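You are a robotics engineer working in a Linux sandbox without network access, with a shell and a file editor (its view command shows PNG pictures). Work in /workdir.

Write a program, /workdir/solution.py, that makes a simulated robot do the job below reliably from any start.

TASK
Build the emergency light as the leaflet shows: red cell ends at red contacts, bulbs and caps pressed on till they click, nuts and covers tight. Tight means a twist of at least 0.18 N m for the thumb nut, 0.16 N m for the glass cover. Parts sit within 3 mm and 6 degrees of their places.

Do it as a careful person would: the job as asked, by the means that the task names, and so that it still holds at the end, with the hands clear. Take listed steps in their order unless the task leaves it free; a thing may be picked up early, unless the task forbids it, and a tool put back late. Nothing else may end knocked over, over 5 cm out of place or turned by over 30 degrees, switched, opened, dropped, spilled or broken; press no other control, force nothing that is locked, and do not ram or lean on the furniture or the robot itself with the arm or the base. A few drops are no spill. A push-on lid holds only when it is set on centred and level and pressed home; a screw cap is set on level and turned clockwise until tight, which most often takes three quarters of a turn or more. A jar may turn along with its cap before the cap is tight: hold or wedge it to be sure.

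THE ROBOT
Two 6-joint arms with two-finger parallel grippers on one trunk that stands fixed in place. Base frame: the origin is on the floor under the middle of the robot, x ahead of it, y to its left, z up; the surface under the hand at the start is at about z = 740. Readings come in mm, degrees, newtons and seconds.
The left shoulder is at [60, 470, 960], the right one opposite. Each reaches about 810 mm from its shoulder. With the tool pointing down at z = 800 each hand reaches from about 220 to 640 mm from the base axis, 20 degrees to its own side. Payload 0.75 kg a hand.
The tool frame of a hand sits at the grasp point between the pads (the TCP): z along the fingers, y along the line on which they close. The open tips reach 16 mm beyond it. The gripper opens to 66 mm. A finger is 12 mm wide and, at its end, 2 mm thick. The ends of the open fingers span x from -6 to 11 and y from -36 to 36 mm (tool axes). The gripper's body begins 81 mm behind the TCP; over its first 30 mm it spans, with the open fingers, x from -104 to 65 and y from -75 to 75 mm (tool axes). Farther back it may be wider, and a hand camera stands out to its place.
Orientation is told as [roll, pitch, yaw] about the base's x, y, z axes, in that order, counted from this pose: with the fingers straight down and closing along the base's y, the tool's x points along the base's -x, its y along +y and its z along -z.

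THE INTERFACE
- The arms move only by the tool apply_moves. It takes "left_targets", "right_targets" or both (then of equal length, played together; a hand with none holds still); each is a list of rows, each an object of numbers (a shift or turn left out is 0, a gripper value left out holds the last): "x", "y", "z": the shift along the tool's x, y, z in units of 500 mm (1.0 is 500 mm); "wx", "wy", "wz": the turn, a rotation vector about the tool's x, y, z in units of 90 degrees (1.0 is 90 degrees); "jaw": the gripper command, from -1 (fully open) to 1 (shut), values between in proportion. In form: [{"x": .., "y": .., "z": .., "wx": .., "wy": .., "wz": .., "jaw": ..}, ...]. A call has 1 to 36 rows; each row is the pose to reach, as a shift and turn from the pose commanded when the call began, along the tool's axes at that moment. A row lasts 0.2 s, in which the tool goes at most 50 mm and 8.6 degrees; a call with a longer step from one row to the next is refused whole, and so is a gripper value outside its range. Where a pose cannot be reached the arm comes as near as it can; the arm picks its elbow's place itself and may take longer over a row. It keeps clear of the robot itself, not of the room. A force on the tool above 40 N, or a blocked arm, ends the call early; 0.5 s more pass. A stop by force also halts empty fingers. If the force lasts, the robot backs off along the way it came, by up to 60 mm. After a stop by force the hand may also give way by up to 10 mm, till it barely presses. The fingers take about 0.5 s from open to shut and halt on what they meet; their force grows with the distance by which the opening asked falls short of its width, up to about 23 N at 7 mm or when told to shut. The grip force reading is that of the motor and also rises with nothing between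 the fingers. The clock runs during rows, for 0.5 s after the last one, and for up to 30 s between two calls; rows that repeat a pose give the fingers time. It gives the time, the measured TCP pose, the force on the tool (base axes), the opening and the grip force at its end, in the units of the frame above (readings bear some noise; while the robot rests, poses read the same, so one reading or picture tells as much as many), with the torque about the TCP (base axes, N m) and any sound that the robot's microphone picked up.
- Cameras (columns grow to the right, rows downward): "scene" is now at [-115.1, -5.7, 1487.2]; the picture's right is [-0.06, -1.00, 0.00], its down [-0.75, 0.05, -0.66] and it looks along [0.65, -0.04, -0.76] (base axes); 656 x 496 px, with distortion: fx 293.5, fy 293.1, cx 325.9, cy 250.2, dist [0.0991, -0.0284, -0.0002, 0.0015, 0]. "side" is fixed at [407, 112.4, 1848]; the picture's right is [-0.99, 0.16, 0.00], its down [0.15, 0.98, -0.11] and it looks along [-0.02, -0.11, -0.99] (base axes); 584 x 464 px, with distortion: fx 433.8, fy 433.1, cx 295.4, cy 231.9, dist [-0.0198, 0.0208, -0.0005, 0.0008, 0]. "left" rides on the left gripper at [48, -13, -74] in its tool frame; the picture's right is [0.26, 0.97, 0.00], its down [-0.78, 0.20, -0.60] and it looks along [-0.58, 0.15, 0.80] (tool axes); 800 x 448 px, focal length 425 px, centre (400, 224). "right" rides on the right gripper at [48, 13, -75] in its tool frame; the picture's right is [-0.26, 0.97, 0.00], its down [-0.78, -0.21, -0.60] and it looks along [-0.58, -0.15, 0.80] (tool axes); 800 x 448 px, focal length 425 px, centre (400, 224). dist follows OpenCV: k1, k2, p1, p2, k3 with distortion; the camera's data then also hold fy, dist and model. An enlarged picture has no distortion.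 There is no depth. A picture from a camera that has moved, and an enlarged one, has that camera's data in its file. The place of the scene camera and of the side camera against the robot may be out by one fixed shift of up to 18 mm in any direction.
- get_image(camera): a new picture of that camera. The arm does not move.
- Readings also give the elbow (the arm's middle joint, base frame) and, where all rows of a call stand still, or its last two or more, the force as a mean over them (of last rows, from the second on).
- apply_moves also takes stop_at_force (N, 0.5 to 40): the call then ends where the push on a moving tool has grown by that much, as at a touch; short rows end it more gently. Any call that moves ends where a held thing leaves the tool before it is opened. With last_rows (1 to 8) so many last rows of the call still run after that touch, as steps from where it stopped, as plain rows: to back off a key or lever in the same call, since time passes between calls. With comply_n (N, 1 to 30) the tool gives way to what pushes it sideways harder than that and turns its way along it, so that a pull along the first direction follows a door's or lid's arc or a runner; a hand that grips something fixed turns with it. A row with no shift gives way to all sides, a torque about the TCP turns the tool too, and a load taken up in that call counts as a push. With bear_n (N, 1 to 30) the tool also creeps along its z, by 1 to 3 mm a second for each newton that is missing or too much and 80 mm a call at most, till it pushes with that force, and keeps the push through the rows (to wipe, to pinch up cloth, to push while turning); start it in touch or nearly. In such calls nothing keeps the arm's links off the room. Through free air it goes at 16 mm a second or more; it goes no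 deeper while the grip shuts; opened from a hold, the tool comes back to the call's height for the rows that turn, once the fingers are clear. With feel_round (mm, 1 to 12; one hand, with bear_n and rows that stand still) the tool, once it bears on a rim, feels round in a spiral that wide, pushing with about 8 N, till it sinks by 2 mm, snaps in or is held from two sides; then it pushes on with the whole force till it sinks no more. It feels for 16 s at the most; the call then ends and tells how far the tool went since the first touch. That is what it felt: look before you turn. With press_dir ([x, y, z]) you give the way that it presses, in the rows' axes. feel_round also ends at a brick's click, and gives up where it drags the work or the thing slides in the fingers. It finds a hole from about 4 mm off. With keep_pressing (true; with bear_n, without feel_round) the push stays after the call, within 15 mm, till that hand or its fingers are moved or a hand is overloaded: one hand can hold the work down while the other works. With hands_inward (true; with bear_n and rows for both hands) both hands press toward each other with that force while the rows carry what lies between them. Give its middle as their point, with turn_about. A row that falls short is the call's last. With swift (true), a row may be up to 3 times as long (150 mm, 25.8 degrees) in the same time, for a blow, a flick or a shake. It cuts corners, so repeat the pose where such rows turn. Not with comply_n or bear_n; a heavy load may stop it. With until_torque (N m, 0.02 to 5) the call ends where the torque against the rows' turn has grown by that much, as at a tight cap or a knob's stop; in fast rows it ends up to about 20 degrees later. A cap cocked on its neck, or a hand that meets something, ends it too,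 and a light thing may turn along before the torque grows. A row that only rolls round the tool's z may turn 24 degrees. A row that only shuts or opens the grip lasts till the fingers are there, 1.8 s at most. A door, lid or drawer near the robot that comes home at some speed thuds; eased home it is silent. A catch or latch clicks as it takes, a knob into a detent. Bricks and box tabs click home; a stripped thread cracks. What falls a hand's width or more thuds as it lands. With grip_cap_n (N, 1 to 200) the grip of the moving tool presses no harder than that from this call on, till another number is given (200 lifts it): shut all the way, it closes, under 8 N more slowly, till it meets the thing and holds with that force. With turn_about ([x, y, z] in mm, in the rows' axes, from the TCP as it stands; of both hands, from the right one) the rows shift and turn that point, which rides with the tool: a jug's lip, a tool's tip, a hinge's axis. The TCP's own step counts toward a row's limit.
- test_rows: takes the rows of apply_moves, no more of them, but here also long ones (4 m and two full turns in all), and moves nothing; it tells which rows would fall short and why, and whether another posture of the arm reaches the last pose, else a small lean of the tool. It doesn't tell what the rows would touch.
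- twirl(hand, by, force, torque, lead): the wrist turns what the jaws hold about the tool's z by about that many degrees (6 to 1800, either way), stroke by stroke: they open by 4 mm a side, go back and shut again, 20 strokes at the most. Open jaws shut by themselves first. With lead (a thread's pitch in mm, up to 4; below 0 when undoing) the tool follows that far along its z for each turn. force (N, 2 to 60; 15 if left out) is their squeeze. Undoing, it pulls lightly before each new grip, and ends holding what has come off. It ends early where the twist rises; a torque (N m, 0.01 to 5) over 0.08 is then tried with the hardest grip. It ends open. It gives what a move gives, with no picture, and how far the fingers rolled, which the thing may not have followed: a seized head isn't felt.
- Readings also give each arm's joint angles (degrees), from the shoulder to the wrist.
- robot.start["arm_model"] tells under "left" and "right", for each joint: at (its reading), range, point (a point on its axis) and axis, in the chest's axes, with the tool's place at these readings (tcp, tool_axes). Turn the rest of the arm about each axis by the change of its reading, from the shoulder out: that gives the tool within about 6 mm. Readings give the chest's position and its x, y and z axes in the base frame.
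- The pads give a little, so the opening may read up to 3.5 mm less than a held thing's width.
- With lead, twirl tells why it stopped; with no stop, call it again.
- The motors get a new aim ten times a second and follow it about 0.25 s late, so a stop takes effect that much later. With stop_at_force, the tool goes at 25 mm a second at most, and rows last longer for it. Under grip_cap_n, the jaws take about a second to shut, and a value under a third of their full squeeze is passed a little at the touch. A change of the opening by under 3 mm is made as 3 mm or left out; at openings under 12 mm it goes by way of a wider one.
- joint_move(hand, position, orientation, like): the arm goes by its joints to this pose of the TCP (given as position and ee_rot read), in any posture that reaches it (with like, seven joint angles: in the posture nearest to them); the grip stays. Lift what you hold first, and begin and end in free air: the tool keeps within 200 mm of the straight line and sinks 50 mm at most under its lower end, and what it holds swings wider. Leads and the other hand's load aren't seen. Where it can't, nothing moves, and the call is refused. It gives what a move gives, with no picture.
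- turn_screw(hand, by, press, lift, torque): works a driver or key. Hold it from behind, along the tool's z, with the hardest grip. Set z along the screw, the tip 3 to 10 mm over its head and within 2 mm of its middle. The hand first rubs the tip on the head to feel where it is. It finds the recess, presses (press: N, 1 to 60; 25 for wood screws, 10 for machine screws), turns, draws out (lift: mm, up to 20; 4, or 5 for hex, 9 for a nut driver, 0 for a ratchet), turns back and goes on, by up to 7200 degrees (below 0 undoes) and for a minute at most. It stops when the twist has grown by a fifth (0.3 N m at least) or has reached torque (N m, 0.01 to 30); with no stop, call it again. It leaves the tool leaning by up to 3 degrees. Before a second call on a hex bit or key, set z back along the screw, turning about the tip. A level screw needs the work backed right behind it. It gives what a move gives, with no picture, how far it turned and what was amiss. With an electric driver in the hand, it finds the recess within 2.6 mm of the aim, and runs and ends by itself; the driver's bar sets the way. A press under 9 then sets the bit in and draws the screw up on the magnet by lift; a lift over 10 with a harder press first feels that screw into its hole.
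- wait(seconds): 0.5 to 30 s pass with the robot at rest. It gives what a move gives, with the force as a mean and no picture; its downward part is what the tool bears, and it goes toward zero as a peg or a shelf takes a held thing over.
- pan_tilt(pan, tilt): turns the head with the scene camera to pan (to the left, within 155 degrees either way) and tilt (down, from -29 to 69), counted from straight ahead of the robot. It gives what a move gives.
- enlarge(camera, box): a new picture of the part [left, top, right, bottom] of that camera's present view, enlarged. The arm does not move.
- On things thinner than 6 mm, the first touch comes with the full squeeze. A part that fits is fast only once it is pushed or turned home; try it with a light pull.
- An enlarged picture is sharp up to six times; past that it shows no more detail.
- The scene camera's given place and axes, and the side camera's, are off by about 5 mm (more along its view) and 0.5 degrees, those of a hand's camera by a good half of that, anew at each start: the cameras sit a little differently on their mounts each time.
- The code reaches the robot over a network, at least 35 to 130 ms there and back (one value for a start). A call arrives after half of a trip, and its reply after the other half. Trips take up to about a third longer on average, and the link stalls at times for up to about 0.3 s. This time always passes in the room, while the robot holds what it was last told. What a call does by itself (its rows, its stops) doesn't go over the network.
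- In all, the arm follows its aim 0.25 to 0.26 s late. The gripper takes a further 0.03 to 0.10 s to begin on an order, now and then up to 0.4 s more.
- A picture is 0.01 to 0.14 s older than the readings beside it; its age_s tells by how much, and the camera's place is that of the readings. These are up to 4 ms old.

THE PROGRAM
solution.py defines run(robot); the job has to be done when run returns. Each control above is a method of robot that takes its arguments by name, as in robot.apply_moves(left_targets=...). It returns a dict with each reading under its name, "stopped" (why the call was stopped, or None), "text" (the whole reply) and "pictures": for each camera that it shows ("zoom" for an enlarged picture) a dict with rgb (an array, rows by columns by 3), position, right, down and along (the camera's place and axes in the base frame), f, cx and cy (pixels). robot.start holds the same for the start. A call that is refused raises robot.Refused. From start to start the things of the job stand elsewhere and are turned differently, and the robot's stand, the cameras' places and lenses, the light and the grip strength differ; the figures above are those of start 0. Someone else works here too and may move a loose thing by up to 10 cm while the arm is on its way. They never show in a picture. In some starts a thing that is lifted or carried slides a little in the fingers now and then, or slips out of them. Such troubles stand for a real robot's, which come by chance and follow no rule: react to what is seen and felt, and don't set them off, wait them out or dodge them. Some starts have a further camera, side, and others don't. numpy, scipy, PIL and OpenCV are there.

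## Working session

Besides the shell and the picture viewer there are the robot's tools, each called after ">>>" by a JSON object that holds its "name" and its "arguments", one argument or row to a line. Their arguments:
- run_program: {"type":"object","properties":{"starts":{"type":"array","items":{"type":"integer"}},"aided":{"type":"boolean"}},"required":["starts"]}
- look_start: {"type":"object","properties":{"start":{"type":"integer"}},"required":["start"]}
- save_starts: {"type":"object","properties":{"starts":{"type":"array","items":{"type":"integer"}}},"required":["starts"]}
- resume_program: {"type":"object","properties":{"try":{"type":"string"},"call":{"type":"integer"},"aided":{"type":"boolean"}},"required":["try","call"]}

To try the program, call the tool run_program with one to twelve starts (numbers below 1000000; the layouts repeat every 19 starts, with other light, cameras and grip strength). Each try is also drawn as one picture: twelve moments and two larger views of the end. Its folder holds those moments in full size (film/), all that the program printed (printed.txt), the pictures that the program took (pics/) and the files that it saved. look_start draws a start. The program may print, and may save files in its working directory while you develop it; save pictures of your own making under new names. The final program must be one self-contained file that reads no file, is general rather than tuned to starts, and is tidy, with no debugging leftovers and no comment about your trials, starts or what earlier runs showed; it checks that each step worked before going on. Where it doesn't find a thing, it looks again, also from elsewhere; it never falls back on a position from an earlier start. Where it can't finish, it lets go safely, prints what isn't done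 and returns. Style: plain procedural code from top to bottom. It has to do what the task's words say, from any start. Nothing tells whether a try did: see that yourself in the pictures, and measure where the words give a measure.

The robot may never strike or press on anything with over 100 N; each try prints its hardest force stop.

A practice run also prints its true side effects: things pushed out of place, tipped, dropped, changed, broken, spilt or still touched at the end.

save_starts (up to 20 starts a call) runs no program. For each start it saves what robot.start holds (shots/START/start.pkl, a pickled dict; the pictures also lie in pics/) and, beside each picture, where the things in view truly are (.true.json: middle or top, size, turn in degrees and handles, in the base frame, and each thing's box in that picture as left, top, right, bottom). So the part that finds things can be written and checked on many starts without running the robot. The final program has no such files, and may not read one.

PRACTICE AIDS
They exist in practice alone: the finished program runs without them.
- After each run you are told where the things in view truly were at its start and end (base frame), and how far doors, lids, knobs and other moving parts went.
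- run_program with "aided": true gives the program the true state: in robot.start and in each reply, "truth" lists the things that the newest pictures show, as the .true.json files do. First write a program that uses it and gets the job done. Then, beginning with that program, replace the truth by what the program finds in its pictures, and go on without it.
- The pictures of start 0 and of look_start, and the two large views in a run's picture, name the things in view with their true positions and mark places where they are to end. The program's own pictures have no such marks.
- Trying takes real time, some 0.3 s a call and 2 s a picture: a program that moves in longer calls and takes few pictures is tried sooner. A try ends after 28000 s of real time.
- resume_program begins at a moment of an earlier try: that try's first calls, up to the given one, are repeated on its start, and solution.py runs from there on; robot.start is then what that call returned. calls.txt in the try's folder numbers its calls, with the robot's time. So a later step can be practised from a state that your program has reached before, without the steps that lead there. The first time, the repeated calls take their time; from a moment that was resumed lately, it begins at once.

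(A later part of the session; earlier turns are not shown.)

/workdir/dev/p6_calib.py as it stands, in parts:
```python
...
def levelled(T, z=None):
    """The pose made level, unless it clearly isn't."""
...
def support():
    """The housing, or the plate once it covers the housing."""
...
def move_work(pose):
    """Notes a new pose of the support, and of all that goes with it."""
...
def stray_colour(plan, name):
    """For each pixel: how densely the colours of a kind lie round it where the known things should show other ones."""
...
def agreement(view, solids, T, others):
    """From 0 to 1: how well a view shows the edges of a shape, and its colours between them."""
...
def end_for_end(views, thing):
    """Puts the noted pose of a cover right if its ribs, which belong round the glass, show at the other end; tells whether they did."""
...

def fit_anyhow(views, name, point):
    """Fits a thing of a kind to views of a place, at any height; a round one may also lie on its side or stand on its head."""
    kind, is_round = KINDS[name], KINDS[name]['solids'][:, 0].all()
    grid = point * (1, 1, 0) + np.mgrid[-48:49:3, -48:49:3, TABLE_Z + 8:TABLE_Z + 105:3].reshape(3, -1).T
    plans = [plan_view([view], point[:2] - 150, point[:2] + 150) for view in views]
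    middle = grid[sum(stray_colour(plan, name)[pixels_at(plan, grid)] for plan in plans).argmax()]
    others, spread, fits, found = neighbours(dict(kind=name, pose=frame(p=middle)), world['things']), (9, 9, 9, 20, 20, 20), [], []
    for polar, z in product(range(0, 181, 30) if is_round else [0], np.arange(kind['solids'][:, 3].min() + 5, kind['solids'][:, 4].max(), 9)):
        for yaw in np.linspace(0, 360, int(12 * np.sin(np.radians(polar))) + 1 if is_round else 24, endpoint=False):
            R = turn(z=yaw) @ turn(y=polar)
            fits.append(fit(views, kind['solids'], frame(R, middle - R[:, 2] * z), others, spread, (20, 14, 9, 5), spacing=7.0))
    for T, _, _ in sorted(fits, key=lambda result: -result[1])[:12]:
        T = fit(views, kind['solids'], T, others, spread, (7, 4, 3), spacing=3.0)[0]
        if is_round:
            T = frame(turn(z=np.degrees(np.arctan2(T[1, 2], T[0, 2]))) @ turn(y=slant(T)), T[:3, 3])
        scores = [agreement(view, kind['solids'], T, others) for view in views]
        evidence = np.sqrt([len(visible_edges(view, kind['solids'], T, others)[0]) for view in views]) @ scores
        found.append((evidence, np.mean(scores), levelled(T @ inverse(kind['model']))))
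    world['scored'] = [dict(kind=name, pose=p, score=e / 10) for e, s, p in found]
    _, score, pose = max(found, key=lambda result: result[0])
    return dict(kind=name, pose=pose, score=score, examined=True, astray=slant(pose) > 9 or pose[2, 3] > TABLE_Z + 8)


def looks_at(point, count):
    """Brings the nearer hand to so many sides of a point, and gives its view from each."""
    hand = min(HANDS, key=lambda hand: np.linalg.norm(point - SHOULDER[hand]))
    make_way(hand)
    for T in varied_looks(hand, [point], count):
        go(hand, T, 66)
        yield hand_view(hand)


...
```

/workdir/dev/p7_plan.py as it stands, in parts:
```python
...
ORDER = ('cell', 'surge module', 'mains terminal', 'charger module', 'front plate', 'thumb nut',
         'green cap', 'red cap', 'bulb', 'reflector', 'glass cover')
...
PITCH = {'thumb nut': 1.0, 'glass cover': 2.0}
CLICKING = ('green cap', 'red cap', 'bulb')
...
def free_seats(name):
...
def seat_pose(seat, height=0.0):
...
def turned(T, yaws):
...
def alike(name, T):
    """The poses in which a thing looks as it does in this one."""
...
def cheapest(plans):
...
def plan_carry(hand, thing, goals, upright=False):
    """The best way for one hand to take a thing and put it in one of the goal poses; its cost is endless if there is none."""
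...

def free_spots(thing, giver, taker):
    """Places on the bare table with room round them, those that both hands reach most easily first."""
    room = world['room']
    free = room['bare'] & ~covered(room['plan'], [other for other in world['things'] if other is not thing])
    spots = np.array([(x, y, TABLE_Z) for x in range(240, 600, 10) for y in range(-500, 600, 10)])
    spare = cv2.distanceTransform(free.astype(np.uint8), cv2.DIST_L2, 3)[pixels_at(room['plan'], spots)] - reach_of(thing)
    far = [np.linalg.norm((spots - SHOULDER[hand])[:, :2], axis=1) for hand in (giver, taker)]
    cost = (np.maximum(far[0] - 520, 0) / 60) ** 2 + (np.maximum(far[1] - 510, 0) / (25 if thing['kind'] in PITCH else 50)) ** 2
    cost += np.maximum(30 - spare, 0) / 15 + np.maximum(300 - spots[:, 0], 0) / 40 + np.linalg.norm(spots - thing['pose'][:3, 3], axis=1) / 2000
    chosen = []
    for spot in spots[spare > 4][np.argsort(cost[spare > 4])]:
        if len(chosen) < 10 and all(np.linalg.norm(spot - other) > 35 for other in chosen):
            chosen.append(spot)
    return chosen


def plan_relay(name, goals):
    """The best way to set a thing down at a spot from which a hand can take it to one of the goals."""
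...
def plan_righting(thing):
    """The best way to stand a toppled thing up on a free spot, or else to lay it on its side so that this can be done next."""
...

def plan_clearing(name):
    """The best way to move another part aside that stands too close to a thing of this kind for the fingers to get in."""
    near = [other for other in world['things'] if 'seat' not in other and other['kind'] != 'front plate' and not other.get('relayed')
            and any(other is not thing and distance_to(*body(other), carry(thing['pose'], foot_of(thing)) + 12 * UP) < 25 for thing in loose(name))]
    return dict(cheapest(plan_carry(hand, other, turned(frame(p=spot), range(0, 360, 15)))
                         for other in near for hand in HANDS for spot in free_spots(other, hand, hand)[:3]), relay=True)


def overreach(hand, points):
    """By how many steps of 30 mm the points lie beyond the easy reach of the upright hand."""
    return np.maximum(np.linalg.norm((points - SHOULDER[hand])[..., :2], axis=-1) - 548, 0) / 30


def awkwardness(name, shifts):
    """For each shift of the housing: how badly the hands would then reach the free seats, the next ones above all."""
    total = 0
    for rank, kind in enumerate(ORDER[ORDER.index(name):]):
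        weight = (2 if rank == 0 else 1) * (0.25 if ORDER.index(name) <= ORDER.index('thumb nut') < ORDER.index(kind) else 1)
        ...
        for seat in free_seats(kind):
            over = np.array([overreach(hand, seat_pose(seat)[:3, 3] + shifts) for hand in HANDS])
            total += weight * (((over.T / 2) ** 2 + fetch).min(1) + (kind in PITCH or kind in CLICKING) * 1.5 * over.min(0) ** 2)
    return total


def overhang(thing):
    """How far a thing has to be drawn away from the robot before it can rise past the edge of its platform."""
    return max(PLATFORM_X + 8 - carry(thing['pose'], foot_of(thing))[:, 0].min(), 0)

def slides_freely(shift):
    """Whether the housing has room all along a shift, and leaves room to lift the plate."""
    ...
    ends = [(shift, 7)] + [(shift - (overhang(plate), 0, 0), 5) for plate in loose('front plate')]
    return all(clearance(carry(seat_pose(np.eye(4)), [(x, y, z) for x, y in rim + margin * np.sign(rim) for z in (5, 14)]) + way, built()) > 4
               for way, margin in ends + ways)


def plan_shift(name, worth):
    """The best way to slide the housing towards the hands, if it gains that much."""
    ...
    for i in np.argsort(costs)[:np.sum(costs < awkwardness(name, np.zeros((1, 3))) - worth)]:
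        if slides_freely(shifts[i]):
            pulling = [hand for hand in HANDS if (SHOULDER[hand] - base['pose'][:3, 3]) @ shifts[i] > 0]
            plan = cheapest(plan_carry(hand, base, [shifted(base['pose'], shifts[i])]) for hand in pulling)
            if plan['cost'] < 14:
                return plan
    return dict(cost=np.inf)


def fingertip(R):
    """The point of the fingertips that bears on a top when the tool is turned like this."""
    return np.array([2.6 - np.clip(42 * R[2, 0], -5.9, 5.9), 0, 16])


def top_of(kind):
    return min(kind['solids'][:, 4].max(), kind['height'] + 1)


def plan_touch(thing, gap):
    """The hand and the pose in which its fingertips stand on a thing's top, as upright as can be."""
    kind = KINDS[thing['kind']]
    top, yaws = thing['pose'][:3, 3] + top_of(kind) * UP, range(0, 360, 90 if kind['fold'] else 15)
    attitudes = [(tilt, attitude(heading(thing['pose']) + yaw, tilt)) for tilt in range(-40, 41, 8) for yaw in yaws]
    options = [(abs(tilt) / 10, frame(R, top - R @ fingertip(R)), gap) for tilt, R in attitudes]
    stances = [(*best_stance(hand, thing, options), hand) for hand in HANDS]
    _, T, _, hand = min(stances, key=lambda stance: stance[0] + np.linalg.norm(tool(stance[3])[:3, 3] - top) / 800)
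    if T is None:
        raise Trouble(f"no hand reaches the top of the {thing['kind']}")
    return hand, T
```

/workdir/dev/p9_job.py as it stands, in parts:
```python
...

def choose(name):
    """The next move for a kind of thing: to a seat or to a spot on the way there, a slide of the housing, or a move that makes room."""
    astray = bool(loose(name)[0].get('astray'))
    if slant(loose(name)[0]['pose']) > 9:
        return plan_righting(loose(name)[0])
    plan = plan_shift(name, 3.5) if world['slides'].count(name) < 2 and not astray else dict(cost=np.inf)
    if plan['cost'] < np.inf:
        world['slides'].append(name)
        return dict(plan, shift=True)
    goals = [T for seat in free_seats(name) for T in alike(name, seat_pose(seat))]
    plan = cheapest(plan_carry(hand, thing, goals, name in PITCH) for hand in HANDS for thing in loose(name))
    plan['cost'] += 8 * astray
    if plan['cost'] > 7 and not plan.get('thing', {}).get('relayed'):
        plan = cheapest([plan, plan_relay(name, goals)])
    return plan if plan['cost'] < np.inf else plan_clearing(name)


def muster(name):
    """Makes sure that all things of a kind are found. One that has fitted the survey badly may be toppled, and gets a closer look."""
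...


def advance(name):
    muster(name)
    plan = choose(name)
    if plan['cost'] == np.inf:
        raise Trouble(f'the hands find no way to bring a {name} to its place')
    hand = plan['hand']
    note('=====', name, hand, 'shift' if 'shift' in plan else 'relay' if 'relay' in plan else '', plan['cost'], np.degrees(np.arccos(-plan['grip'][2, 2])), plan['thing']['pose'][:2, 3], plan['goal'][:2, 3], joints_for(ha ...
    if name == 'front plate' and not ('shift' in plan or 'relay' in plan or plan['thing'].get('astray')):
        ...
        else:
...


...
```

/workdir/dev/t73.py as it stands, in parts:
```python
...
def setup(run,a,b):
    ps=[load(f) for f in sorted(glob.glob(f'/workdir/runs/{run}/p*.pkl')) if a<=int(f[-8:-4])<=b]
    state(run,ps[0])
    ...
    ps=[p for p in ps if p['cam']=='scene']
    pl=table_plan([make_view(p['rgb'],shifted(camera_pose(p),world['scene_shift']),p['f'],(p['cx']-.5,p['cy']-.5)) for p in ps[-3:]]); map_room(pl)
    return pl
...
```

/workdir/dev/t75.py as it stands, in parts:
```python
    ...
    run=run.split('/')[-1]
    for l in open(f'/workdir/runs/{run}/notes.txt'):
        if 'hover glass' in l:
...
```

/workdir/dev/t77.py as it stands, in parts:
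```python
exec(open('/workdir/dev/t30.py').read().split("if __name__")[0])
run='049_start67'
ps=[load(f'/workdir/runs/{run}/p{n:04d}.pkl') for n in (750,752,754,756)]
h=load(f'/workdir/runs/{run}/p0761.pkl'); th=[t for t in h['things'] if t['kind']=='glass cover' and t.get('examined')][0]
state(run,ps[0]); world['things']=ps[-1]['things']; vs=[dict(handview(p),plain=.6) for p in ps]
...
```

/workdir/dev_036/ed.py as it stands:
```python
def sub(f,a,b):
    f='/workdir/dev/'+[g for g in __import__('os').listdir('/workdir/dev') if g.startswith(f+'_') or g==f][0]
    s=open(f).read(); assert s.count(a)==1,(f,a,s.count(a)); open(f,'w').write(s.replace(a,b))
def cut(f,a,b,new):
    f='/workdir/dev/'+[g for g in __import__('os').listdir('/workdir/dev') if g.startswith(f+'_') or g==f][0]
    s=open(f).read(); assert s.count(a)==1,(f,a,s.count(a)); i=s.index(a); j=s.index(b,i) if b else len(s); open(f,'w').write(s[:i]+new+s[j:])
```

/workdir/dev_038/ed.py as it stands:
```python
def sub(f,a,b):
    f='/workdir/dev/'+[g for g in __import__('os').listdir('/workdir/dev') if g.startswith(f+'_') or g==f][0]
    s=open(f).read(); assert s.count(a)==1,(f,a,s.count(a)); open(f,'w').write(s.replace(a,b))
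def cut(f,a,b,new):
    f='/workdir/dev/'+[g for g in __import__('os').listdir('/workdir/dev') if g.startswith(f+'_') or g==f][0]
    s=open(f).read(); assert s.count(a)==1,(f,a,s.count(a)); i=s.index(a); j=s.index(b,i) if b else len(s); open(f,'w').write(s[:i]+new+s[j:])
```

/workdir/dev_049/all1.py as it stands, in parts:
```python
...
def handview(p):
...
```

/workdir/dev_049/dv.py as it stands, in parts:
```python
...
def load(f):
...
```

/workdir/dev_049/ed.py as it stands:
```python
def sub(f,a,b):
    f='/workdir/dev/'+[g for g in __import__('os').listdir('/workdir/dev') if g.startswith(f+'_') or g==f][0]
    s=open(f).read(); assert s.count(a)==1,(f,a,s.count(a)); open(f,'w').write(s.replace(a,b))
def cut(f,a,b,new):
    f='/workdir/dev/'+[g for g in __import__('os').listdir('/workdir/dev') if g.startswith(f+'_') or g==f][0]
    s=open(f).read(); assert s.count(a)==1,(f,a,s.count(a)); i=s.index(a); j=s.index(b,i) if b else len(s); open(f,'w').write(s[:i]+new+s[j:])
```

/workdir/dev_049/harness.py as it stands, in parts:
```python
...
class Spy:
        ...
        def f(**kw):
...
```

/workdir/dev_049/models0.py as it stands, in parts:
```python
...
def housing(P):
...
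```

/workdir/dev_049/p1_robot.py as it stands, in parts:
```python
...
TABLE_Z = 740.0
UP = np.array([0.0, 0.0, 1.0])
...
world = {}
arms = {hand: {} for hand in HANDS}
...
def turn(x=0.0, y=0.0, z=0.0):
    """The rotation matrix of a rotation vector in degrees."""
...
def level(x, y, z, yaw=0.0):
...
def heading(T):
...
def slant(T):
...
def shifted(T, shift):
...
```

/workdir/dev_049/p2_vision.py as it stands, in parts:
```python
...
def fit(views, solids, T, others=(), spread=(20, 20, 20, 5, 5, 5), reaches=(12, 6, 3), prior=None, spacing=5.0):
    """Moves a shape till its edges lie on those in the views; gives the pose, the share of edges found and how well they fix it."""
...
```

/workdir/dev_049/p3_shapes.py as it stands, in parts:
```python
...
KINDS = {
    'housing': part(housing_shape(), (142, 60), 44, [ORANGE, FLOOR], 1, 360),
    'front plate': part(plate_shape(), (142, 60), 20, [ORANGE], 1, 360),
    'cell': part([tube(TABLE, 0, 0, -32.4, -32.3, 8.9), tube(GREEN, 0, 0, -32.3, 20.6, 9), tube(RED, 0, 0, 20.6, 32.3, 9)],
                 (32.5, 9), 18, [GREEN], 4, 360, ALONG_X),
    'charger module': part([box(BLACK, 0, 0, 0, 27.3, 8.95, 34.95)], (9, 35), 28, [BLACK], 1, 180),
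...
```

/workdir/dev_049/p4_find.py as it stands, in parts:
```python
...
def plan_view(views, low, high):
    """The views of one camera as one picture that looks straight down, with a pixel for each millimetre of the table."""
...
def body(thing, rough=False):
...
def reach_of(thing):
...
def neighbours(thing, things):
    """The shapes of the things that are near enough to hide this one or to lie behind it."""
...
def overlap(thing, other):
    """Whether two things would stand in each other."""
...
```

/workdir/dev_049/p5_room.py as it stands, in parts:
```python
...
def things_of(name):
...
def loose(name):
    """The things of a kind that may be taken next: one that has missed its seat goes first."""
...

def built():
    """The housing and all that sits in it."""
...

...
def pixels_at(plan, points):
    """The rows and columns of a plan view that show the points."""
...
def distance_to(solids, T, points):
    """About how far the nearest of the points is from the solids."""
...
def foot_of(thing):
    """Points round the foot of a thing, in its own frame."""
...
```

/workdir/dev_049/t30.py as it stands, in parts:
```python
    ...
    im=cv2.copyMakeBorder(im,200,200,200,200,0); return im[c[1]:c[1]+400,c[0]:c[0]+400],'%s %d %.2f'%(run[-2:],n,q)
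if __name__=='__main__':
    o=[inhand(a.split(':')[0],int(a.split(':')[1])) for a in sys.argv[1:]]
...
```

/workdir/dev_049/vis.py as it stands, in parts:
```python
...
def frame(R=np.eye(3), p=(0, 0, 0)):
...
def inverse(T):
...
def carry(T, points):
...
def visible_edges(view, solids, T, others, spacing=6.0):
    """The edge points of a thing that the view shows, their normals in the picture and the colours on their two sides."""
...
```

View /workdir/v.png

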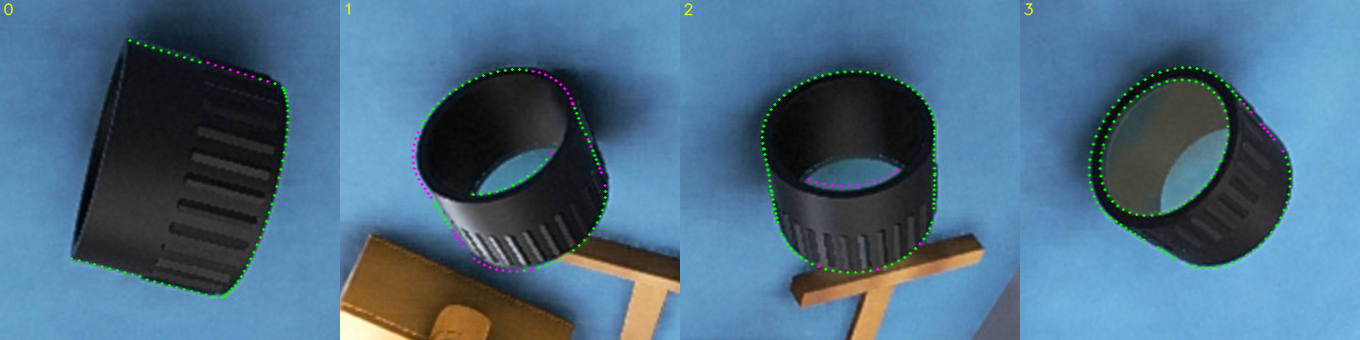

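```bash
cd /workdir; export OMP_NUM_THREADS=1; python - <<'E'
exec(open('/workdir/dev/ed.py').read())
cut('p6','def fit_anyhow(views, name, point):','def looks_at','''def tumble(views, name, middle, heights):
    """Fits a thing to the views from many attitudes, each with a point of its axis at the middle; gives evidence, score and pose of the best fit."""
    solids, others = KINDS[name]['solids'], neighbours(dict(kind=name, pose=frame(p=middle)), world['things'])
    is_round, spread, fits, found = solids[:, 0].all(), (9, 9, 9, 20, 20, 20), [], []
    for polar, z in product(range(0, 181, 30) if is_round else [0], heights):
        for yaw in np.linspace(0, 360, int(12 * np.sin(np.radians(polar))) + 1 if is_round else 24, endpoint=False):
            R = turn(z=yaw) @ turn(y=polar)
            fits.append(fit(views, solids, frame(R, middle - R[:, 2] * z), others, spread, (20, 14, 9, 5), spacing=7.0))
    for T, _, _ in sorted(fits, key=lambda result: -result[1])[:12]:
        T = fit(views, solids, T, others, spread, (7, 4, 3), spacing=3.0)[0]
        if is_round:
            T = frame(turn(z=np.degrees(np.arctan2(T[1, 2], T[0, 2]))) @ turn(y=slant(T)), T[:3, 3])
        scores = [agreement(view, solids, T, others) for view in views]
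        found.append((np.sqrt([len(visible_edges(view, solids, T, others)[0]) for view in views]) @ scores, np.mean(scores), T))
    return max(found, key=lambda result: result[0])


def fit_anyhow(views, name, point):
    """Fits a thing of a kind to views of a place, at any height; a round one may also lie on its side or stand on its head."""
    kind = KINDS[name]
    low, high = kind['solids'][:, 3].min(), kind['solids'][:, 4].max()
    grid = point * (1, 1, 0) + np.mgrid[-48:49:3, -48:49:3, TABLE_Z + 8:TABLE_Z + 105:3].reshape(3, -1).T
    plans = [plan_view([view], point[:2] - 150, point[:2] + 150) for view in views]
    middle = grid[sum(stray_colour(plan, name)[pixels_at(plan, grid)] for plan in plans).argmax()]
    rough = tumble(views, name, middle, np.arange(low + 5, high, 9))
    finer = tumble(views, name, carry(rough[2], (low + high) / 2 * UP), [(low + high) / 2])
    _, score, T = max(rough, finer, key=lambda result: result[0])
    note('rounds', rough[:2], finer[:2])
    pose = levelled(T @ inverse(kind['model']))
    return dict(kind=name, pose=pose, score=score, examined=True, astray=slant(pose) > 9 or pose[2, 3] > TABLE_Z + 8)


''')
E
cat > dev/t76.py <<'E'
exec(open('/workdir/dev/t30.py').read().split("if __name__")[0])
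import re
R=[]
def note(*a): R.append(a)
cases=[]
for run in sorted(glob.glob('/workdir/runs/04*_start*')):
    if not os.path.exists(run+'/notes.txt'): continue
    for l in open(run+'/notes.txt'):
        if ' examined ' in l and l.count('[')==2: cases.append((run.split('/')[-1],l))
for run,l in cases[int(sys.argv[1])::2]:
  try:
    n=int(l.split()[0]); name=l.split('examined ')[1].split(' [')[0]
    ps=[p for p in (load(f) for f in sorted(glob.glob(f'/workdir/runs/{run}/p*.pkl')) if n-14<=int(f[-8:-4])<=n) if p['cam']!='scene'][-4:]
    n_,w,a=pickle.load(open(sorted(glob.glob(f'/workdir/runs/{run}/state_*.pkl'),key=os.path.getmtime)[-1],'rb')); world.update(w)
    world['things']=ps[-1]['things']; vs=[dict(handview(p),plain=.6) for p in ps]
    th=fit_anyhow(vs,name,np.array(l.split('[')[1].split(']')[0].split(),float)); r=R[-1]
    print(run[:3],run[-2:],n,name[-5:],'was',l.split(']')[1].split()[0],l.split(']')[2].strip(),'| %.1f %.2f > %.1f %.2f'%(r[1]+r[2]),round(slant(th['pose'])),th['pose'][:3,3].round(),end_for_end(vs,th) if 'glass' in name else '',flush=True)
  except Exception as e: print(run,n,repr(e))
E
(timeout 560 python dev/t76.py 0 > /tmp/o0.txt &  timeout 560 python dev/t76.py 1 > /tmp/o1.txt; wait); sort /tmp/o0.txt /tmp/o1.txt
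```

```text
040 45 284 b nut was 0.32 91.94 | 9.2 0.39 > 9.0 0.38 91 [387. 388. 752.] 
041 55 864 cover was 0.69 0.00 | 29.1 0.74 > 28.9 0.73 0 [377.  17. 787.] False
043_start49 1006 IndexError('list index out of range')
043_start49 1049 IndexError('list index out of range')
043_start49 1091 IndexError('list index out of range')
043_start49 1112 IndexError('list index out of range')
043_start49 1155 IndexError('list index out of range')
043_start49 1197 IndexError('list index out of range')
043_start49 1209 IndexError('list index out of range')
043_start49 1226 IndexError('list index out of range')
043_start49 1269 IndexError('list index out of range')
043_start49 468 IndexError('list index out of range')
043_start49 545 IndexError('list index out of range')
043_start49 557 IndexError('list index out of range')
043_start49 574 IndexError('list index out of range')
043_start49 617 IndexError('list index out of range')
043_start49 659 IndexError('list index out of range')
043_start49 671 IndexError('list index out of range')
043_start49 688 IndexError('list index out of range')
043_start49 765 IndexError('list index out of range')
043_start49 777 IndexError('list index out of range')
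043_start49 794 IndexError('list index out of range')
043_start49 837 IndexError('list index out of range')
043_start49 879 IndexError('list index out of range')
043_start49 900 IndexError('list index out of range')
043_start49 977 IndexError('list index out of range')
043_start49 989 IndexError('list index out of range')
046_start49 468 IndexError('list index out of range')
046_start49 815 IndexError('list index out of range')
046_start49 966 IndexError('list index out of range')
047 50 101 cell was 0.17 57.19 | 1.9 0.06 > 2.2 0.06 29 [525. 255. 826.] 
047 50 194 cell was 0.16 9.21 | 19.3 0.63 > 19.4 0.63 0 [465. 212. 759.] 
047 50 202 cell was 0.13 36.59 | 2.2 0.07 > 2.1 0.07 30 [528. 256. 823.] 
047 50 295 cell was 0.16 0.00 | 18.3 0.59 > 18.2 0.59 9 [465. 213. 759.] 
047 50 303 cell was 0.13 60.06 | 2.1 0.07 > 2.1 0.07 31 [526. 257. 827.] 
047 50 396 cell was 0.16 0.00 | 17.5 0.57 > 17.4 0.56 9 [465. 213. 760.] 
047 50 404 cell was 0.12 38.87 | 2.1 0.06 > 2.1 0.06 27 [525. 256. 826.] 
047 50 497 cell was 0.16 0.00 | 19.4 0.63 > 19.3 0.63 0 [465. 212. 759.] 
047 50 505 cell was 0.18 15.45 | 2.3 0.07 > 2.1 0.07 31 [526. 257. 826.] 
047 50 598 cell was 0.16 0.00 | 18.7 0.60 > 18.6 0.60 9 [465. 213. 760.] 
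047 50 606 cell was 0.35 0.00 | 2.1 0.07 > 2.1 0.07 30 [525. 257. 827.] 
047 50 654 cell was 0.17 14.92 | 11.7 0.36 > 11.6 0.36 0 [465. 212. 759.] 
047 50 93 cell was 0.16 9.41 | 18.2 0.59 > 18.2 0.59 9 [465. 213. 759.] 
047 52 184 cell was 0.19 13.38 | 17.8 0.57 > 17.7 0.57 14 [492. 160. 759.] 
047 52 278 cell was 0.19 13.46 | 17.0 0.55 > 16.8 0.54 14 [492. 160. 759.] 
047 52 372 cell was 0.22 12.45 | 19.6 0.64 > 19.7 0.64 13 [492. 160. 759.] 
047 52 464 cell was 0.20 13.47 | 17.8 0.57 > 17.7 0.57 14 [493. 160. 759.] 
047 52 558 cell was 0.20 13.48 | 18.0 0.58 > 17.8 0.57 14 [492. 159. 759.] 
047 52 652 cell was 0.36 13.11 | 17.9 0.58 > 17.8 0.57 13 [492. 160. 759.] 
047 52 92 cell was 0.22 11.15 | 19.5 0.64 > 19.5 0.64 13 [492. 160. 759.] 
047 53 100 cell was 0.21 9.55 | 19.0 0.59 > 19.2 0.59 11 [492. 225. 759.] 
047 53 108 cell was 0.24 0.00 | 8.1 0.42 > 8.1 0.41 0 [561. 343. 739.] 
047 53 201 cell was 0.21 10.84 | 18.1 0.56 > 18.0 0.56 10 [492. 225. 759.] 
047 53 209 cell was 0.22 11.96 | 8.6 0.42 > 8.5 0.47 0 [562. 343. 738.] 
047 53 302 cell was 0.12 10.69 | 19.0 0.59 > 19.0 0.59 10 [492. 225. 759.] 
047 53 310 cell was 0.20 0.00 | 7.1 0.37 > 7.1 0.37 0 [562. 343. 737.] 
047 53 403 cell was 0.25 10.29 | 19.3 0.60 > 19.1 0.59 10 [492. 225. 759.] 
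047 53 411 cell was 0.18 0.00 | 9.0 0.52 > 7.5 0.39 0 [561. 345. 738.] 
047 53 504 cell was 0.22 10.16 | 19.1 0.60 > 19.3 0.60 11 [492. 225. 759.] 
047 53 512 cell was 0.18 0.00 | 8.3 0.41 > 8.2 0.40 0 [561. 343. 738.] 
047 53 605 cell was 0.24 10.92 | 19.2 0.59 > 19.2 0.59 10 [492. 225. 759.] 
047 53 613 cell was 0.22 0.00 | 8.2 0.40 > 8.3 0.40 0 [562. 343. 738.] 
047 53 706 cell was 0.25 11.15 | 19.3 0.60 > 19.4 0.60 11 [492. 225. 759.] 
047 53 714 cell was 0.20 13.82 | 6.1 0.24 > 9.8 0.49 0 [560. 343. 741.] 
047 56 193 cell was 0.14 0.00 | 16.5 0.51 > 16.5 0.51 0 [396. 109. 752.] 
047 56 288 cell was 0.16 19.74 | 16.2 0.51 > 16.2 0.51 0 [396. 109. 752.] 
047 56 383 cell was 0.15 18.67 | 16.0 0.50 > 15.9 0.49 0 [396. 109. 752.] 
047 56 478 cell was 0.13 0.00 | 16.2 0.51 > 16.1 0.51 0 [396. 109. 752.] 
047 56 573 cell was 0.15 21.21 | 15.8 0.50 > 15.7 0.49 0 [396. 109. 752.] 
047 56 98 cell was 0.14 0.00 | 16.6 0.51 > 17.2 0.53 0 [396. 109. 752.] 
```

```bash
cd /workdir; export OMP_NUM_THREADS=1; sed -i "s#/workdir/runs/04\*_start\*#/workdir/runs/'+sys.argv[2]+'_start*#" dev/t76.py; (timeout 560 python dev/t76.py 0 049 > /tmp/o0.txt &  timeout 560 python dev/t76.py 1 049 > /tmp/o1.txt; wait); sort /tmp/o0.txt /tmp/o1.txt
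```

```text
049 61 765 cover was 0.72 178.97 | 26.9 0.70 > 27.0 0.71 179 [293. -76. 781.] False
049 62 86 cell was 0.58 18.81 | 17.1 0.58 > 17.2 0.58 19 [422. 110. 762.] 
049 67 715 cover was 0.73 90.12 | 24.9 0.72 > 25.0 0.72 90 [489.  -7. 769.] False
049 67 756 cover was 0.58 90.48 | 10.5 0.32 > 24.0 0.71 90 [ 383. -150.  769.] False
049 70 828 cover was 0.06 67.88 | 2.4 0.07 > 3.6 0.11 89 [403.  55. 827.] False
049 70 836 cover was 0.10 120.10 | 3.5 0.13 > 3.1 0.09 99 [369.  46. 834.] False
049 70 845 cover was 0.07 62.15 | 2.4 0.07 > 2.4 0.06 89 [513. 292. 757.] False
049 70 862 cover was 0.64 0.00 | 21.3 0.64 > 20.9 0.63 0 [396.  26. 792.] False
```

```bash
cd /workdir; export OMP_NUM_THREADS=1; python - <<'E'
exec(open('/workdir/dev/ed.py').read())
sub('p6','np.mgrid[-48:49:3, -48:49:3,','np.mgrid[-66:67:3, -66:67:3,')
sub('p5','''def built():''','''def spare_parts():
    """The small things that are still to be built in."""
    return [thing for thing in world['things'] if 'seat' not in thing and thing['kind'] != 'front plate']


def built():''')
sub('p7','''def free_spots(thing, giver, taker):''','''def free_spots(thing, giver, taker, reserved=()):''')
sub('p7','''[other for other in world['things'] if other is not thing])
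    spots''','''[other for other in (*world['things'], *reserved) if other is not thing])
    spots''')
cut('p7','def plan_clearing(name):','def overreach','')
sub('p7','''            total += weight * (((over.T / 2) ** 2 + fetch).min(1) + (kind in PITCH or kind in CLICKING) * 1.5 * over.min(0) ** 2)
''','''            total += weight * (((over.T / 2) ** 2 + fetch).min(1) + (kind in PITCH or kind in CLICKING) * 1.5 * over.min(0) ** 2)
    for thing in spare_parts():
        x, y, _ = np.abs(carry(inverse(seat_pose(np.eye(4))), thing['pose'][:3, 3] - shifts)).T
        room = np.minimum(np.maximum(x - 115, y - 60), np.maximum(x - 142, y - 12)) - reach_of(thing)
        total += (np.clip(30 - room, 0, 35) / 20) ** 2
''')
sub('p7','''"""For each shift of the housing: how badly the hands would then reach the free seats, the next ones above all."""''',
 '''"""For each shift of the housing: how badly the hands would then reach the free seats, the next ones above all, and how it would hem in the parts."""''')
sub('p7','def slides_freely(shift):','def slides_freely(shift, ignore):')
sub('p7','+ way, built()) > 4','+ way, [*built(), *ignore]) > 4')
sub('p7','def plan_shift(name, worth):','def plan_shift(name, worth, ignore=()):')
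sub('p7','if slides_freely(shifts[i]):','if slides_freely(shifts[i], ignore):')
sub('p7','''            if plan['cost'] < 14:
                return plan
    return dict(cost=np.inf)
''','''            if plan['cost'] < 14:
                return dict(plan, shift=shifts[i])
    return dict(cost=np.inf)


def plan_aside(things, reserved=()):
    """The best way to move one of these things to a free spot."""
    return dict(cheapest(plan_carry(hand, thing, turned(frame(p=spot), range(0, 360, 15)))
                         for thing in things for hand in HANDS for spot in free_spots(thing, hand, hand, reserved)[:3]), relay=True)


def plan_room(name):
    """A move that makes room for a kind of thing: of a part that hems it in, of the housing, or of a part that blocks the housing."""
    parts, base = spare_parts(), support()
    plan = plan_aside([other for other in parts for thing in loose(name) if other is not thing and not other.get('relayed')
                       and distance_to(*body(other), carry(thing['pose'], foot_of(thing)) + 12 * UP) < 25])
    if plan['cost'] < np.inf or any(thing['pose'][2, 3] > TABLE_Z + 8 and overlap(thing, base) for thing in parts):
        return plan
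    plan = plan_shift(name, 0.5)
    if plan['cost'] < np.inf:
        return plan
    shift = plan_shift(name, 0.5, parts).get('shift')
    if shift is None:
        return plan
    blocking = [thing for thing in parts if not slides_freely(shift, [other for other in parts if other is not thing])]
    return plan_aside(blocking, [dict(base, pose=shifted(base['pose'], shift * share)) for share in (0.6, 1.2)])
''')
cut('p9','def choose(name):','def muster','''def choose(name):
    """The next move for a kind of thing: a slide of the housing, or a move to a seat or to a spot on the way there."""
    astray = bool(loose(name)[0].get('astray'))
    if slant(loose(name)[0]['pose']) > 9:
        return plan_righting(loose(name)[0])
    plan = plan_shift(name, 3.5) if world['slides'].count(name) < 2 and not astray else dict(cost=np.inf)
    if plan['cost'] < np.inf:
        world['slides'].append(name)
        return plan
    goals = [T for seat in free_seats(name) for T in alike(name, seat_pose(seat))]
    plan = cheapest(plan_carry(hand, thing, goals, name in PITCH) for hand in HANDS for thing in loose(name))
    plan['cost'] += 8 * astray
    if plan['cost'] > 7 and not plan.get('thing', {}).get('relayed'):
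        return cheapest([plan, plan_relay(name, goals)])
    return plan


''')
sub('p9','''    plan = choose(name)
    if plan['cost'] == np.inf:
''','''    plan = choose(name)
    if plan['cost'] == np.inf:
        plan = plan_room(name)
    if plan['cost'] == np.inf:
''')
E
cat dev/t44.py; cat > dev/t78.py <<'E'
exec(open('/workdir/dev/t73.py').read().split("if __name__=='__main__':\n    pl")[0])
setup('049_start63',421,426)
for i in range(5):
    t=time.time(); plan=choose('thumb nut')
    if plan['cost']==np.inf: plan=plan_room('thumb nut'); print('room')
    print(plan['cost'],plan.get('hand'),plan['thing']['kind'],'shift' in plan,'relay' in plan,plan['thing']['pose'][:3,3],plan['goal'][:3,3],time.time()-t)
    if 'shift' in plan: move_work(plan['goal'])
    elif 'relay' in plan: plan['thing'].update(pose=plan['goal'],relayed=True)
    else: break
E
python dev/t78.py
```

```text
exec(open('/workdir/dev/all1.py').read())
import collections
def note(*a): pass
rng=np.random.default_rng(1); N=int(sys.argv[1]); tot=collections.Counter(); bad=collections.Counter(); ims=[]
for d in sys.argv[2:]:
    marks=[]
    for name in ORDER:
        f=f'{d}/state_{name.split()[0]}.pkl'
        if name=='front plate' or not os.path.exists(f) : continue
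        if name=='cell': f=f'{d}/state_cell.pkl'
        n,w,A=pickle.load(open(f,'rb')); world.update(w); world['failed']=[]
        for h in HANDS: arms[h].update(A[h])
        pl=world['room']['plan']; old=np.maximum(world['room']['low'],world['room']['tall']*100)
        solid=cv2.erode((old>30).astype(np.uint8),np.ones((25,25)))|((old>0)&(old<30)).astype(np.uint8)
        away=cv2.distanceTransform(1-solid,cv2.DIST_L2,3)
        keep=world['things']; map_room(pl); world['room']['low']*=(old>0)
        cands=loose(name)
        for th in cands:
            world['things']=[t for t in keep if t is th or not any(t is c for c in cands)]; T0=th['pose']
            for k in range(N):
                a=rng.uniform(0,6.283); r=rng.uniform(50,100); yaw=rng.uniform(-30,30)
                th['pose']=level(T0[0,3]+r*np.cos(a),T0[1,3]+r*np.sin(a),740,heading(T0)+yaw)
                foot=carry(th['pose'],foot_of(th))
                if foot[:,0].min()<185 or away[pixels_at(pl,foot)].min()<12: continue
                if min([distance_to(*body(o),foot+z*UP) for o in keep if o is not th for z in (6,14)])<5: continue
                c=min(least_cost(name,lambda g:pick_stance(h,th,g)) for h in HANDS); tot[name]+=1
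                if c==np.inf and plan_clearing(name)['cost']==np.inf: bad[name]+=1; marks.append((name,foot))
            th['pose']=T0
    n,w,A=pickle.load(open(f'{d}/state_cell.pkl','rb')); pl=w['room']['plan']; im=pl['rgb'].copy()
    for name,foot in marks: cv2.polylines(im,[cv2.convexHull(project(pl,foot).astype(np.int32))],True,(255,255,0) if name=='cell' else (255,0,255),3)
    ims.append(np.ascontiguousarray(np.rot90(im)))
print({k:(bad[k],tot[k]) for k in tot},sum(bad.values())/sum(tot.values()))
sheet(ims,'/workdir/v.png',3,.42)
roomTraceback (most recent call last):
  File "/workdir/dev/t78.py", line 6, in <module>
    print(plan['cost'],plan.get('hand'),plan['thing']['kind'],'shift' in plan,'relay' in plan,plan['thing']['pose'][:3,3],plan['goal'][:3,3],time.time()-t)
                                        ~~~~^^^^^^^^^
KeyError: 'thing'
```

```bash
cd /workdir; export OMP_NUM_THREADS=1; cat > dev/t79.py <<'E'
exec(open('/workdir/dev/t73.py').read().split("if __name__=='__main__':\n    pl")[0])
pl=setup('049_start63',421,426); name='thumb nut'
base=support(); parts=spare_parts()
shifts = np.array([(x, y, 0) for x in range(-160, 41, 10) for y in range(-240, 241, 10) if np.hypot(x, y) > 35])
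costs = awkwardness(name, shifts) + np.linalg.norm(shifts, axis=1) / 100
print(awkwardness(name, np.zeros((1, 3))))
k=0
for i in np.argsort(costs):
    if slides_freely(shifts[i],parts):
        print(shifts[i],round(costs[i],2),slides_freely(shifts[i],()),[round(plan_carry(hand, base, [shifted(base['pose'], shifts[i])])['cost'],1) for hand in HANDS]); k+=1
        if k>14: break
im=pl['rgb'].copy(); im[world['room']['tall']]//=2; im[world['room']['low']>5]=255; im[(world['room']['low']>0)&(world['room']['low']<5)]=(255,0,255)
cv2.imwrite('/workdir/v.png',np.rot90(im)[:,:,::-1])
E
python dev/t79.py
```

```text
[19.47]
```

View /workdir/v.png

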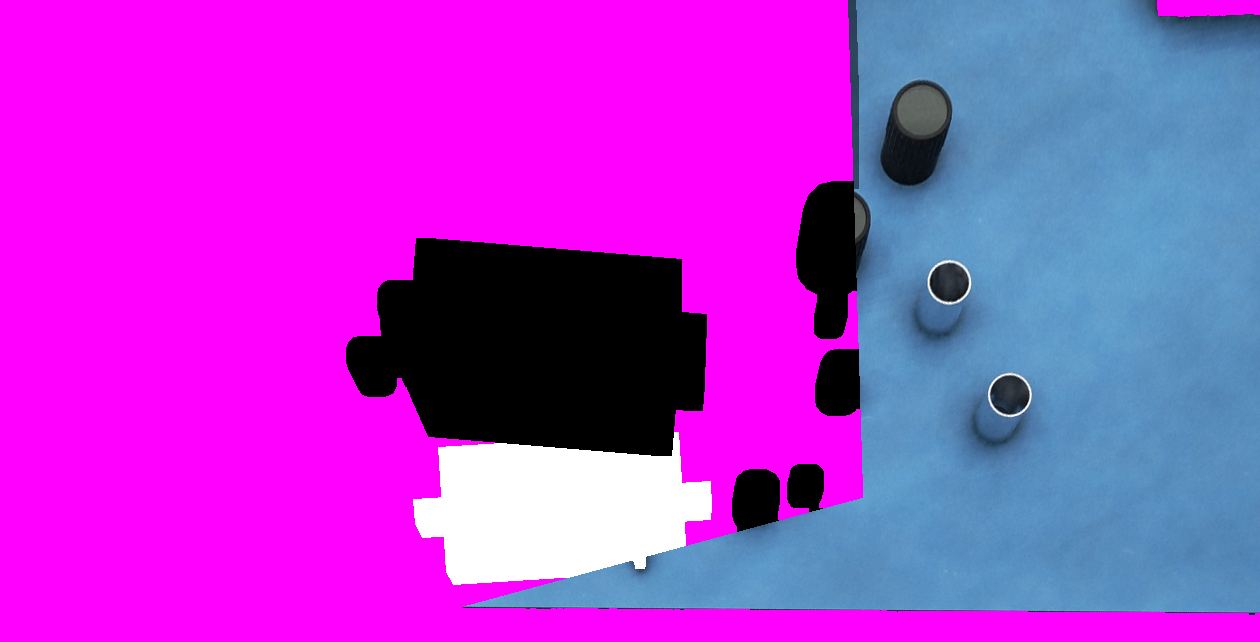

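```bash
cd /workdir; export OMP_NUM_THREADS=1; sed -i 's/for p in ps\[-3:\]\]); map_room/for p in ps]); map_room/' dev/t73.py; python dev/t79.py; python dev/t78.py
```

```text
[19.47]
[-10  50   0] 8.5 False [np.float64(0.5), inf]
[ 0 50  0] 9.79 False [np.float64(0.5), inf]
[ 0 40  0] 11.38 False [np.float64(0.5), inf]
[10 50  0] 11.51 False [np.float64(0.5), inf]
[10 40  0] 13.47 False [np.float64(0.5), inf]
[ -10 -100    0] 13.66 True [np.float64(3.6), inf]
[ -10 -110    0] 14.03 True [inf, inf]
[-10 -90   0] 14.54 True [np.float64(3.0), inf]
[ -20 -240    0] 14.69 False [inf, inf]
[ -10 -120    0] 15.31 False [np.float64(5.3), inf]
[-10 -80   0] 15.38 True [np.float64(1.9), inf]
[ -20 -230    0] 15.39 False [inf, inf]
[-10 -70   0] 15.59 True [np.float64(1.6), inf]
[   0 -110    0] 15.81 True [inf, inf]
[   0 -100    0] 15.89 True [np.float64(4.2), inf]
room
1.1568120274345322 left thumb nut False True [482.56 323.3  740.  ] [410. 350. 740.] 3.757619619369507
0.4938053092214494 left front plate True False [480.36 145.54 784.  ] [470.36 195.54 784.  ] 0.08408498764038086
1.2498062081082306 left thumb nut False False [410. 350. 740.] [459.38  66.01 788.  ] 0.09300374984741211
```

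View /workdir/v.png

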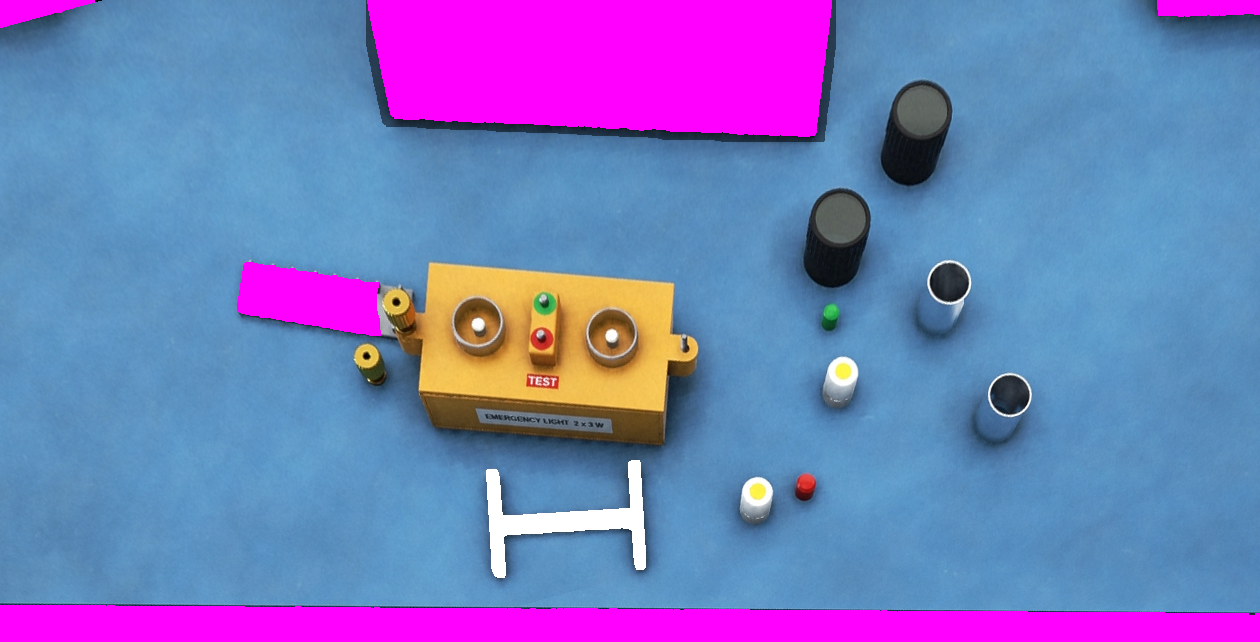

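```bash
cd /workdir; export OMP_NUM_THREADS=1; grep -h towed runs/049*/notes.txt runs/037*/notes.txt | cut -d' ' -f4- | tr '\n' ' ' | cut -c1-900; echo; cat > dev/t80.py <<'E'
exec(open('/workdir/dev/all1.py').read())
def note(*a): pass
def fits(th,keep):
    foot=carry(th['pose'],foot_of(th))
    if foot[:,0].min()<185 or foot[:,0].max()>800: return False
    R=world['room']; px=pixels_at(R['plan'],foot)
    if (R['low'][px]>0).any() or (cv2.dilate(R['tall'].astype(np.uint8),np.ones((9,9)))[px]).any(): return False
    return min([distance_to(*body(o),foot+z*UP) for o in keep if o is not th for z in (6,14)])>8
def step(name,rng,log):
    for _ in range(14):
        if not free_seats(name): return True
        plan=choose(name); tag=''
        if plan['cost']==np.inf: plan=plan_room(name); tag='ROOM '
        if plan['cost']==np.inf: return False
        th=plan['thing']; log.append(f"{tag}{th['kind'][-5:]}:{'S' if 'shift' in plan else 'R' if 'relay' in plan else ''}{plan['cost']:.0f}")
        if 'shift' in plan:
            s=plan['shift']; P=plan['goal']; e=rng.normal(0,4,3)*(1,1,0)-s/np.linalg.norm(s)*rng.uniform(0,12); yaw=rng.normal(0,7)
            for k in (1,.5,0):
                move_work(level(*(P[:3,3]+e*k),heading(P)+yaw*k))
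                if all(distance_to(*body(things_of('housing')[0]),carry(o['pose'],foot_of(o))+10*UP)>0 for o in world['things'] if 'seat' not in o): break
        elif name!='front plate' and th['kind']==name and not th.get('relayed') and not world.get('moved') and rng.random()<.07:
            T0=th['pose']
            for k in range(30):
                a=rng.uniform(0,6.283); r=rng.uniform(50,100); th['pose']=level(T0[0,3]+r*np.cos(a),T0[1,3]+r*np.sin(a),740,heading(T0)+rng.uniform(-30,30))
                if fits(th,world['things']): world['moved']=True; log.append('moved'); break
            else: th['pose']=T0
        elif 'relay' in plan: th.update(pose=plan['goal'],relayed=True)
        else: th.update(seat=inverse(seat_pose(np.eye(4)))@plan['goal'],pose=plan['goal'])
    return False
def sim(d,seed,until=None):
    rng=np.random.default_rng(seed); log=[]
    n,w,A=pickle.load(open(f'{d}/state_cell.pkl','rb')); world.clear(); world.update(w); world.update(failed=[],slides=[],misses=[])
    for h in HANDS: arms[h].update(A[h])
    if sum(k['count'] for k in KINDS.values())!=len(world['things']): return None,['incomplete']
    for name in ORDER:
        if name=='thumb nut': world['room']=pickle.load(open(f'{d}/state_thumb.pkl','rb'))[1]['room']; R=world['room']; R['bare']=(R['low']==0)&~R['tall']&R['plan']['seen']
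        if not step(name,rng,log): return name,log
    return None,log
if __name__=='__main__':
    ds=[d for d in sorted(glob.glob('/workdir/runs/049_*')+glob.glob('/workdir/runs/03[5-8]_*')) if os.path.exists(d+'/state_thumb.pkl') and os.path.exists(d+'/state_cell.pkl')]
    for seed in range(int(sys.argv[1]),int(sys.argv[2]),2):
        d=ds[seed%len(ds)]; t=time.time(); bad,log=sim(d,seed)
        print(seed,d[-11:],'FAIL '+bad if bad else 'ok','%.0fs'%(time.time()-t),' '.join(log),flush=True)
E
(timeout 570 python dev/t80.py 0 400 > /tmp/s0.txt 2>&1 &  timeout 570 python dev/t80.py 1 400 > /tmp/s1.txt 2>&1; wait); cat /tmp/s0.txt /tmp/s1.txt | wc -l; grep -h "FAIL\|ROOM\|Error" /tmp/s0.txt /tmp/s1.txt | cut -c1-330; head -3 /tmp/s0.txt
```

```text
[5.7 -9.4 0.6 -0.2 0.0 -1.2] [1.4 -13.4 1.3 -0.1 0.1 -1.7] [4.3 5.1 1.2 -0.0 -0.3 0.9] [-4.9 -11.5 0.6 0.0 0.2 -2.5] [-1.5 -9.8 -0.2 0.4 0.5 -1.3] [2.8 6.0 1.1 -0.2 0.0 -0.1] [2.5 -8.8 0.6 -0.4 0.3 -2.2] [3.2 -7.4 0.2 0.1 0.5 -2.9] [11.1 -7.5 0.5 -0.1 0.1 -1.7] [-7.0 -10.6 1.2 -0.2 0.4 -2.0] [8.1 5.6 -0.2 0.1 0.1 1.6] [-5.1 9.9 1.6 0.4 -0.2 1.0] [10.1 0.2 6.8 0.0 -0.9 -0.4] [8.1 -8.4 1.0 -0.2 -0.0 0.5] [4.8 -12.2 1.1 -0.3 -0.0 -1.7] [-1.7 -9.3 -0.1 -0.3 0.2 -1.3] [-6.0 11.9 0.5 -0.3 0.3 0.7] [-4.4 -16.1 0.1 -0.0 0.4 -2.5] [-3.7 -11.4 0.1 -0.4 0.7 -0.4] [3.8 -9.0 0.6 0.2 0.3 -1.7] [1.1 -7.1 0.4 0.1 0.5 0.1] [3.0 -4.8 0.1 0.3 0.5 0.4] [-4.2 -6.8 0.8 -0.1 -0.0 -1.6] [-5.3 -7.6 1.8 0.1 -0.7 -2.5] [-4.3 8.0 0.7 -0.0 -0.0 0.0] [-0.3 -4.1 0.5 0.6 0.3 -2.7] [-2.5 -3.2 -2.1 0.3 0.5 -1.2] [-0.4 0.4 -0.5 -0.1 0.3 0.8] [-10.5 -5.0 -0.4 0.3 0.3 -1.0] [-4.9 4.2 0.8 -0.4 0.5 -0.7] [-4.4 -9.6 0.7 0.1 0.

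57
KeyError: 'low'
KeyError: 'low'
0 035_start21 ok 0s incomplete
Traceback (most recent call last):
  File "/workdir/dev/t80.py", line 42, in <module>
```

```bash
cd /workdir; export OMP_NUM_THREADS=1; sed -i "s#glob.glob('/workdir/runs/03\[5-8\]_\*')#glob.glob('/workdir/runs/03[78]_*')#; s#    if sum(k\['count'\]#    map_room(world['room']['plan'])\n    if sum(k['count']#; s#world\['room'\]=pickle.load(open(f'{d}/state_thumb.pkl','rb'))\[1\]\['room'\]; R=world\['room'\]#keep=world['things']; w=pickle.load(open(f'{d}/state_thumb.pkl','rb'))[1]; world['things']=w['things']; map_room(w['room']['plan']); world['things']=keep; R=world['room']#" dev/t80.py; (timeout 570 python dev/t80.py 0 400 > /tmp/s0.txt 2>&1 &  timeout 570 python dev/t80.py 1 400 > /tmp/s1.txt 2>&1; wait); cat /tmp/s0.txt /tmp/s1.txt | grep -vc incomplete;  grep -h incomplete /tmp/s?.txt | cut -d' ' -f2 | sort -u | tr '\n' ' '; grep -h "FAIL\|ROOM\|Error" /tmp/s0.txt /tmp/s1.txt | cut -c1-330; head -3 /tmp/s0.txt
```

```text
19
037_start41 037_start45 24 049_start66 FAIL glass cover 204s using:S2 using:S2 cell:3 cell:4 cell:5 moved cell:5 cell:R17 cell:8 odule:R6 odule:2 using:S2 minal:3 odule:2 plate:2 b nut:1 b nut:R6 b nut:2 plate:S1 n cap:R8 n cap:3 d cap:R7 d cap:2 bulb:R4 bulb:1 bulb:R5 bulb:2 ector:6 ector:R3 ector:0 cover:R4 cover:0
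0 037_start38 ok 16s using:S3 cell:2 cell:2 cell:2 cell:4 odule:7 minal:4 odule:3 moved odule:3 plate:2 b nut:1 b nut:R5 b nut:1 plate:S2 n cap:5 d cap:5 bulb:1 bulb:6 ector:0 ector:5 cover:0 cover:R5 cover:0
2 037_start45 ok 0s incomplete
4 037_start50 ok 13s using:S0 cell:2 cell:2 cell:2 cell:3 odule:4 minal:2 odule:0 plate:0 b nut:1 b nut:1 n cap:5 d cap:6 bulb:4 bulb:R5 bulb:2 ector:6 ector:9 cover:R3 cover:0 cover:R3 cover:0
```

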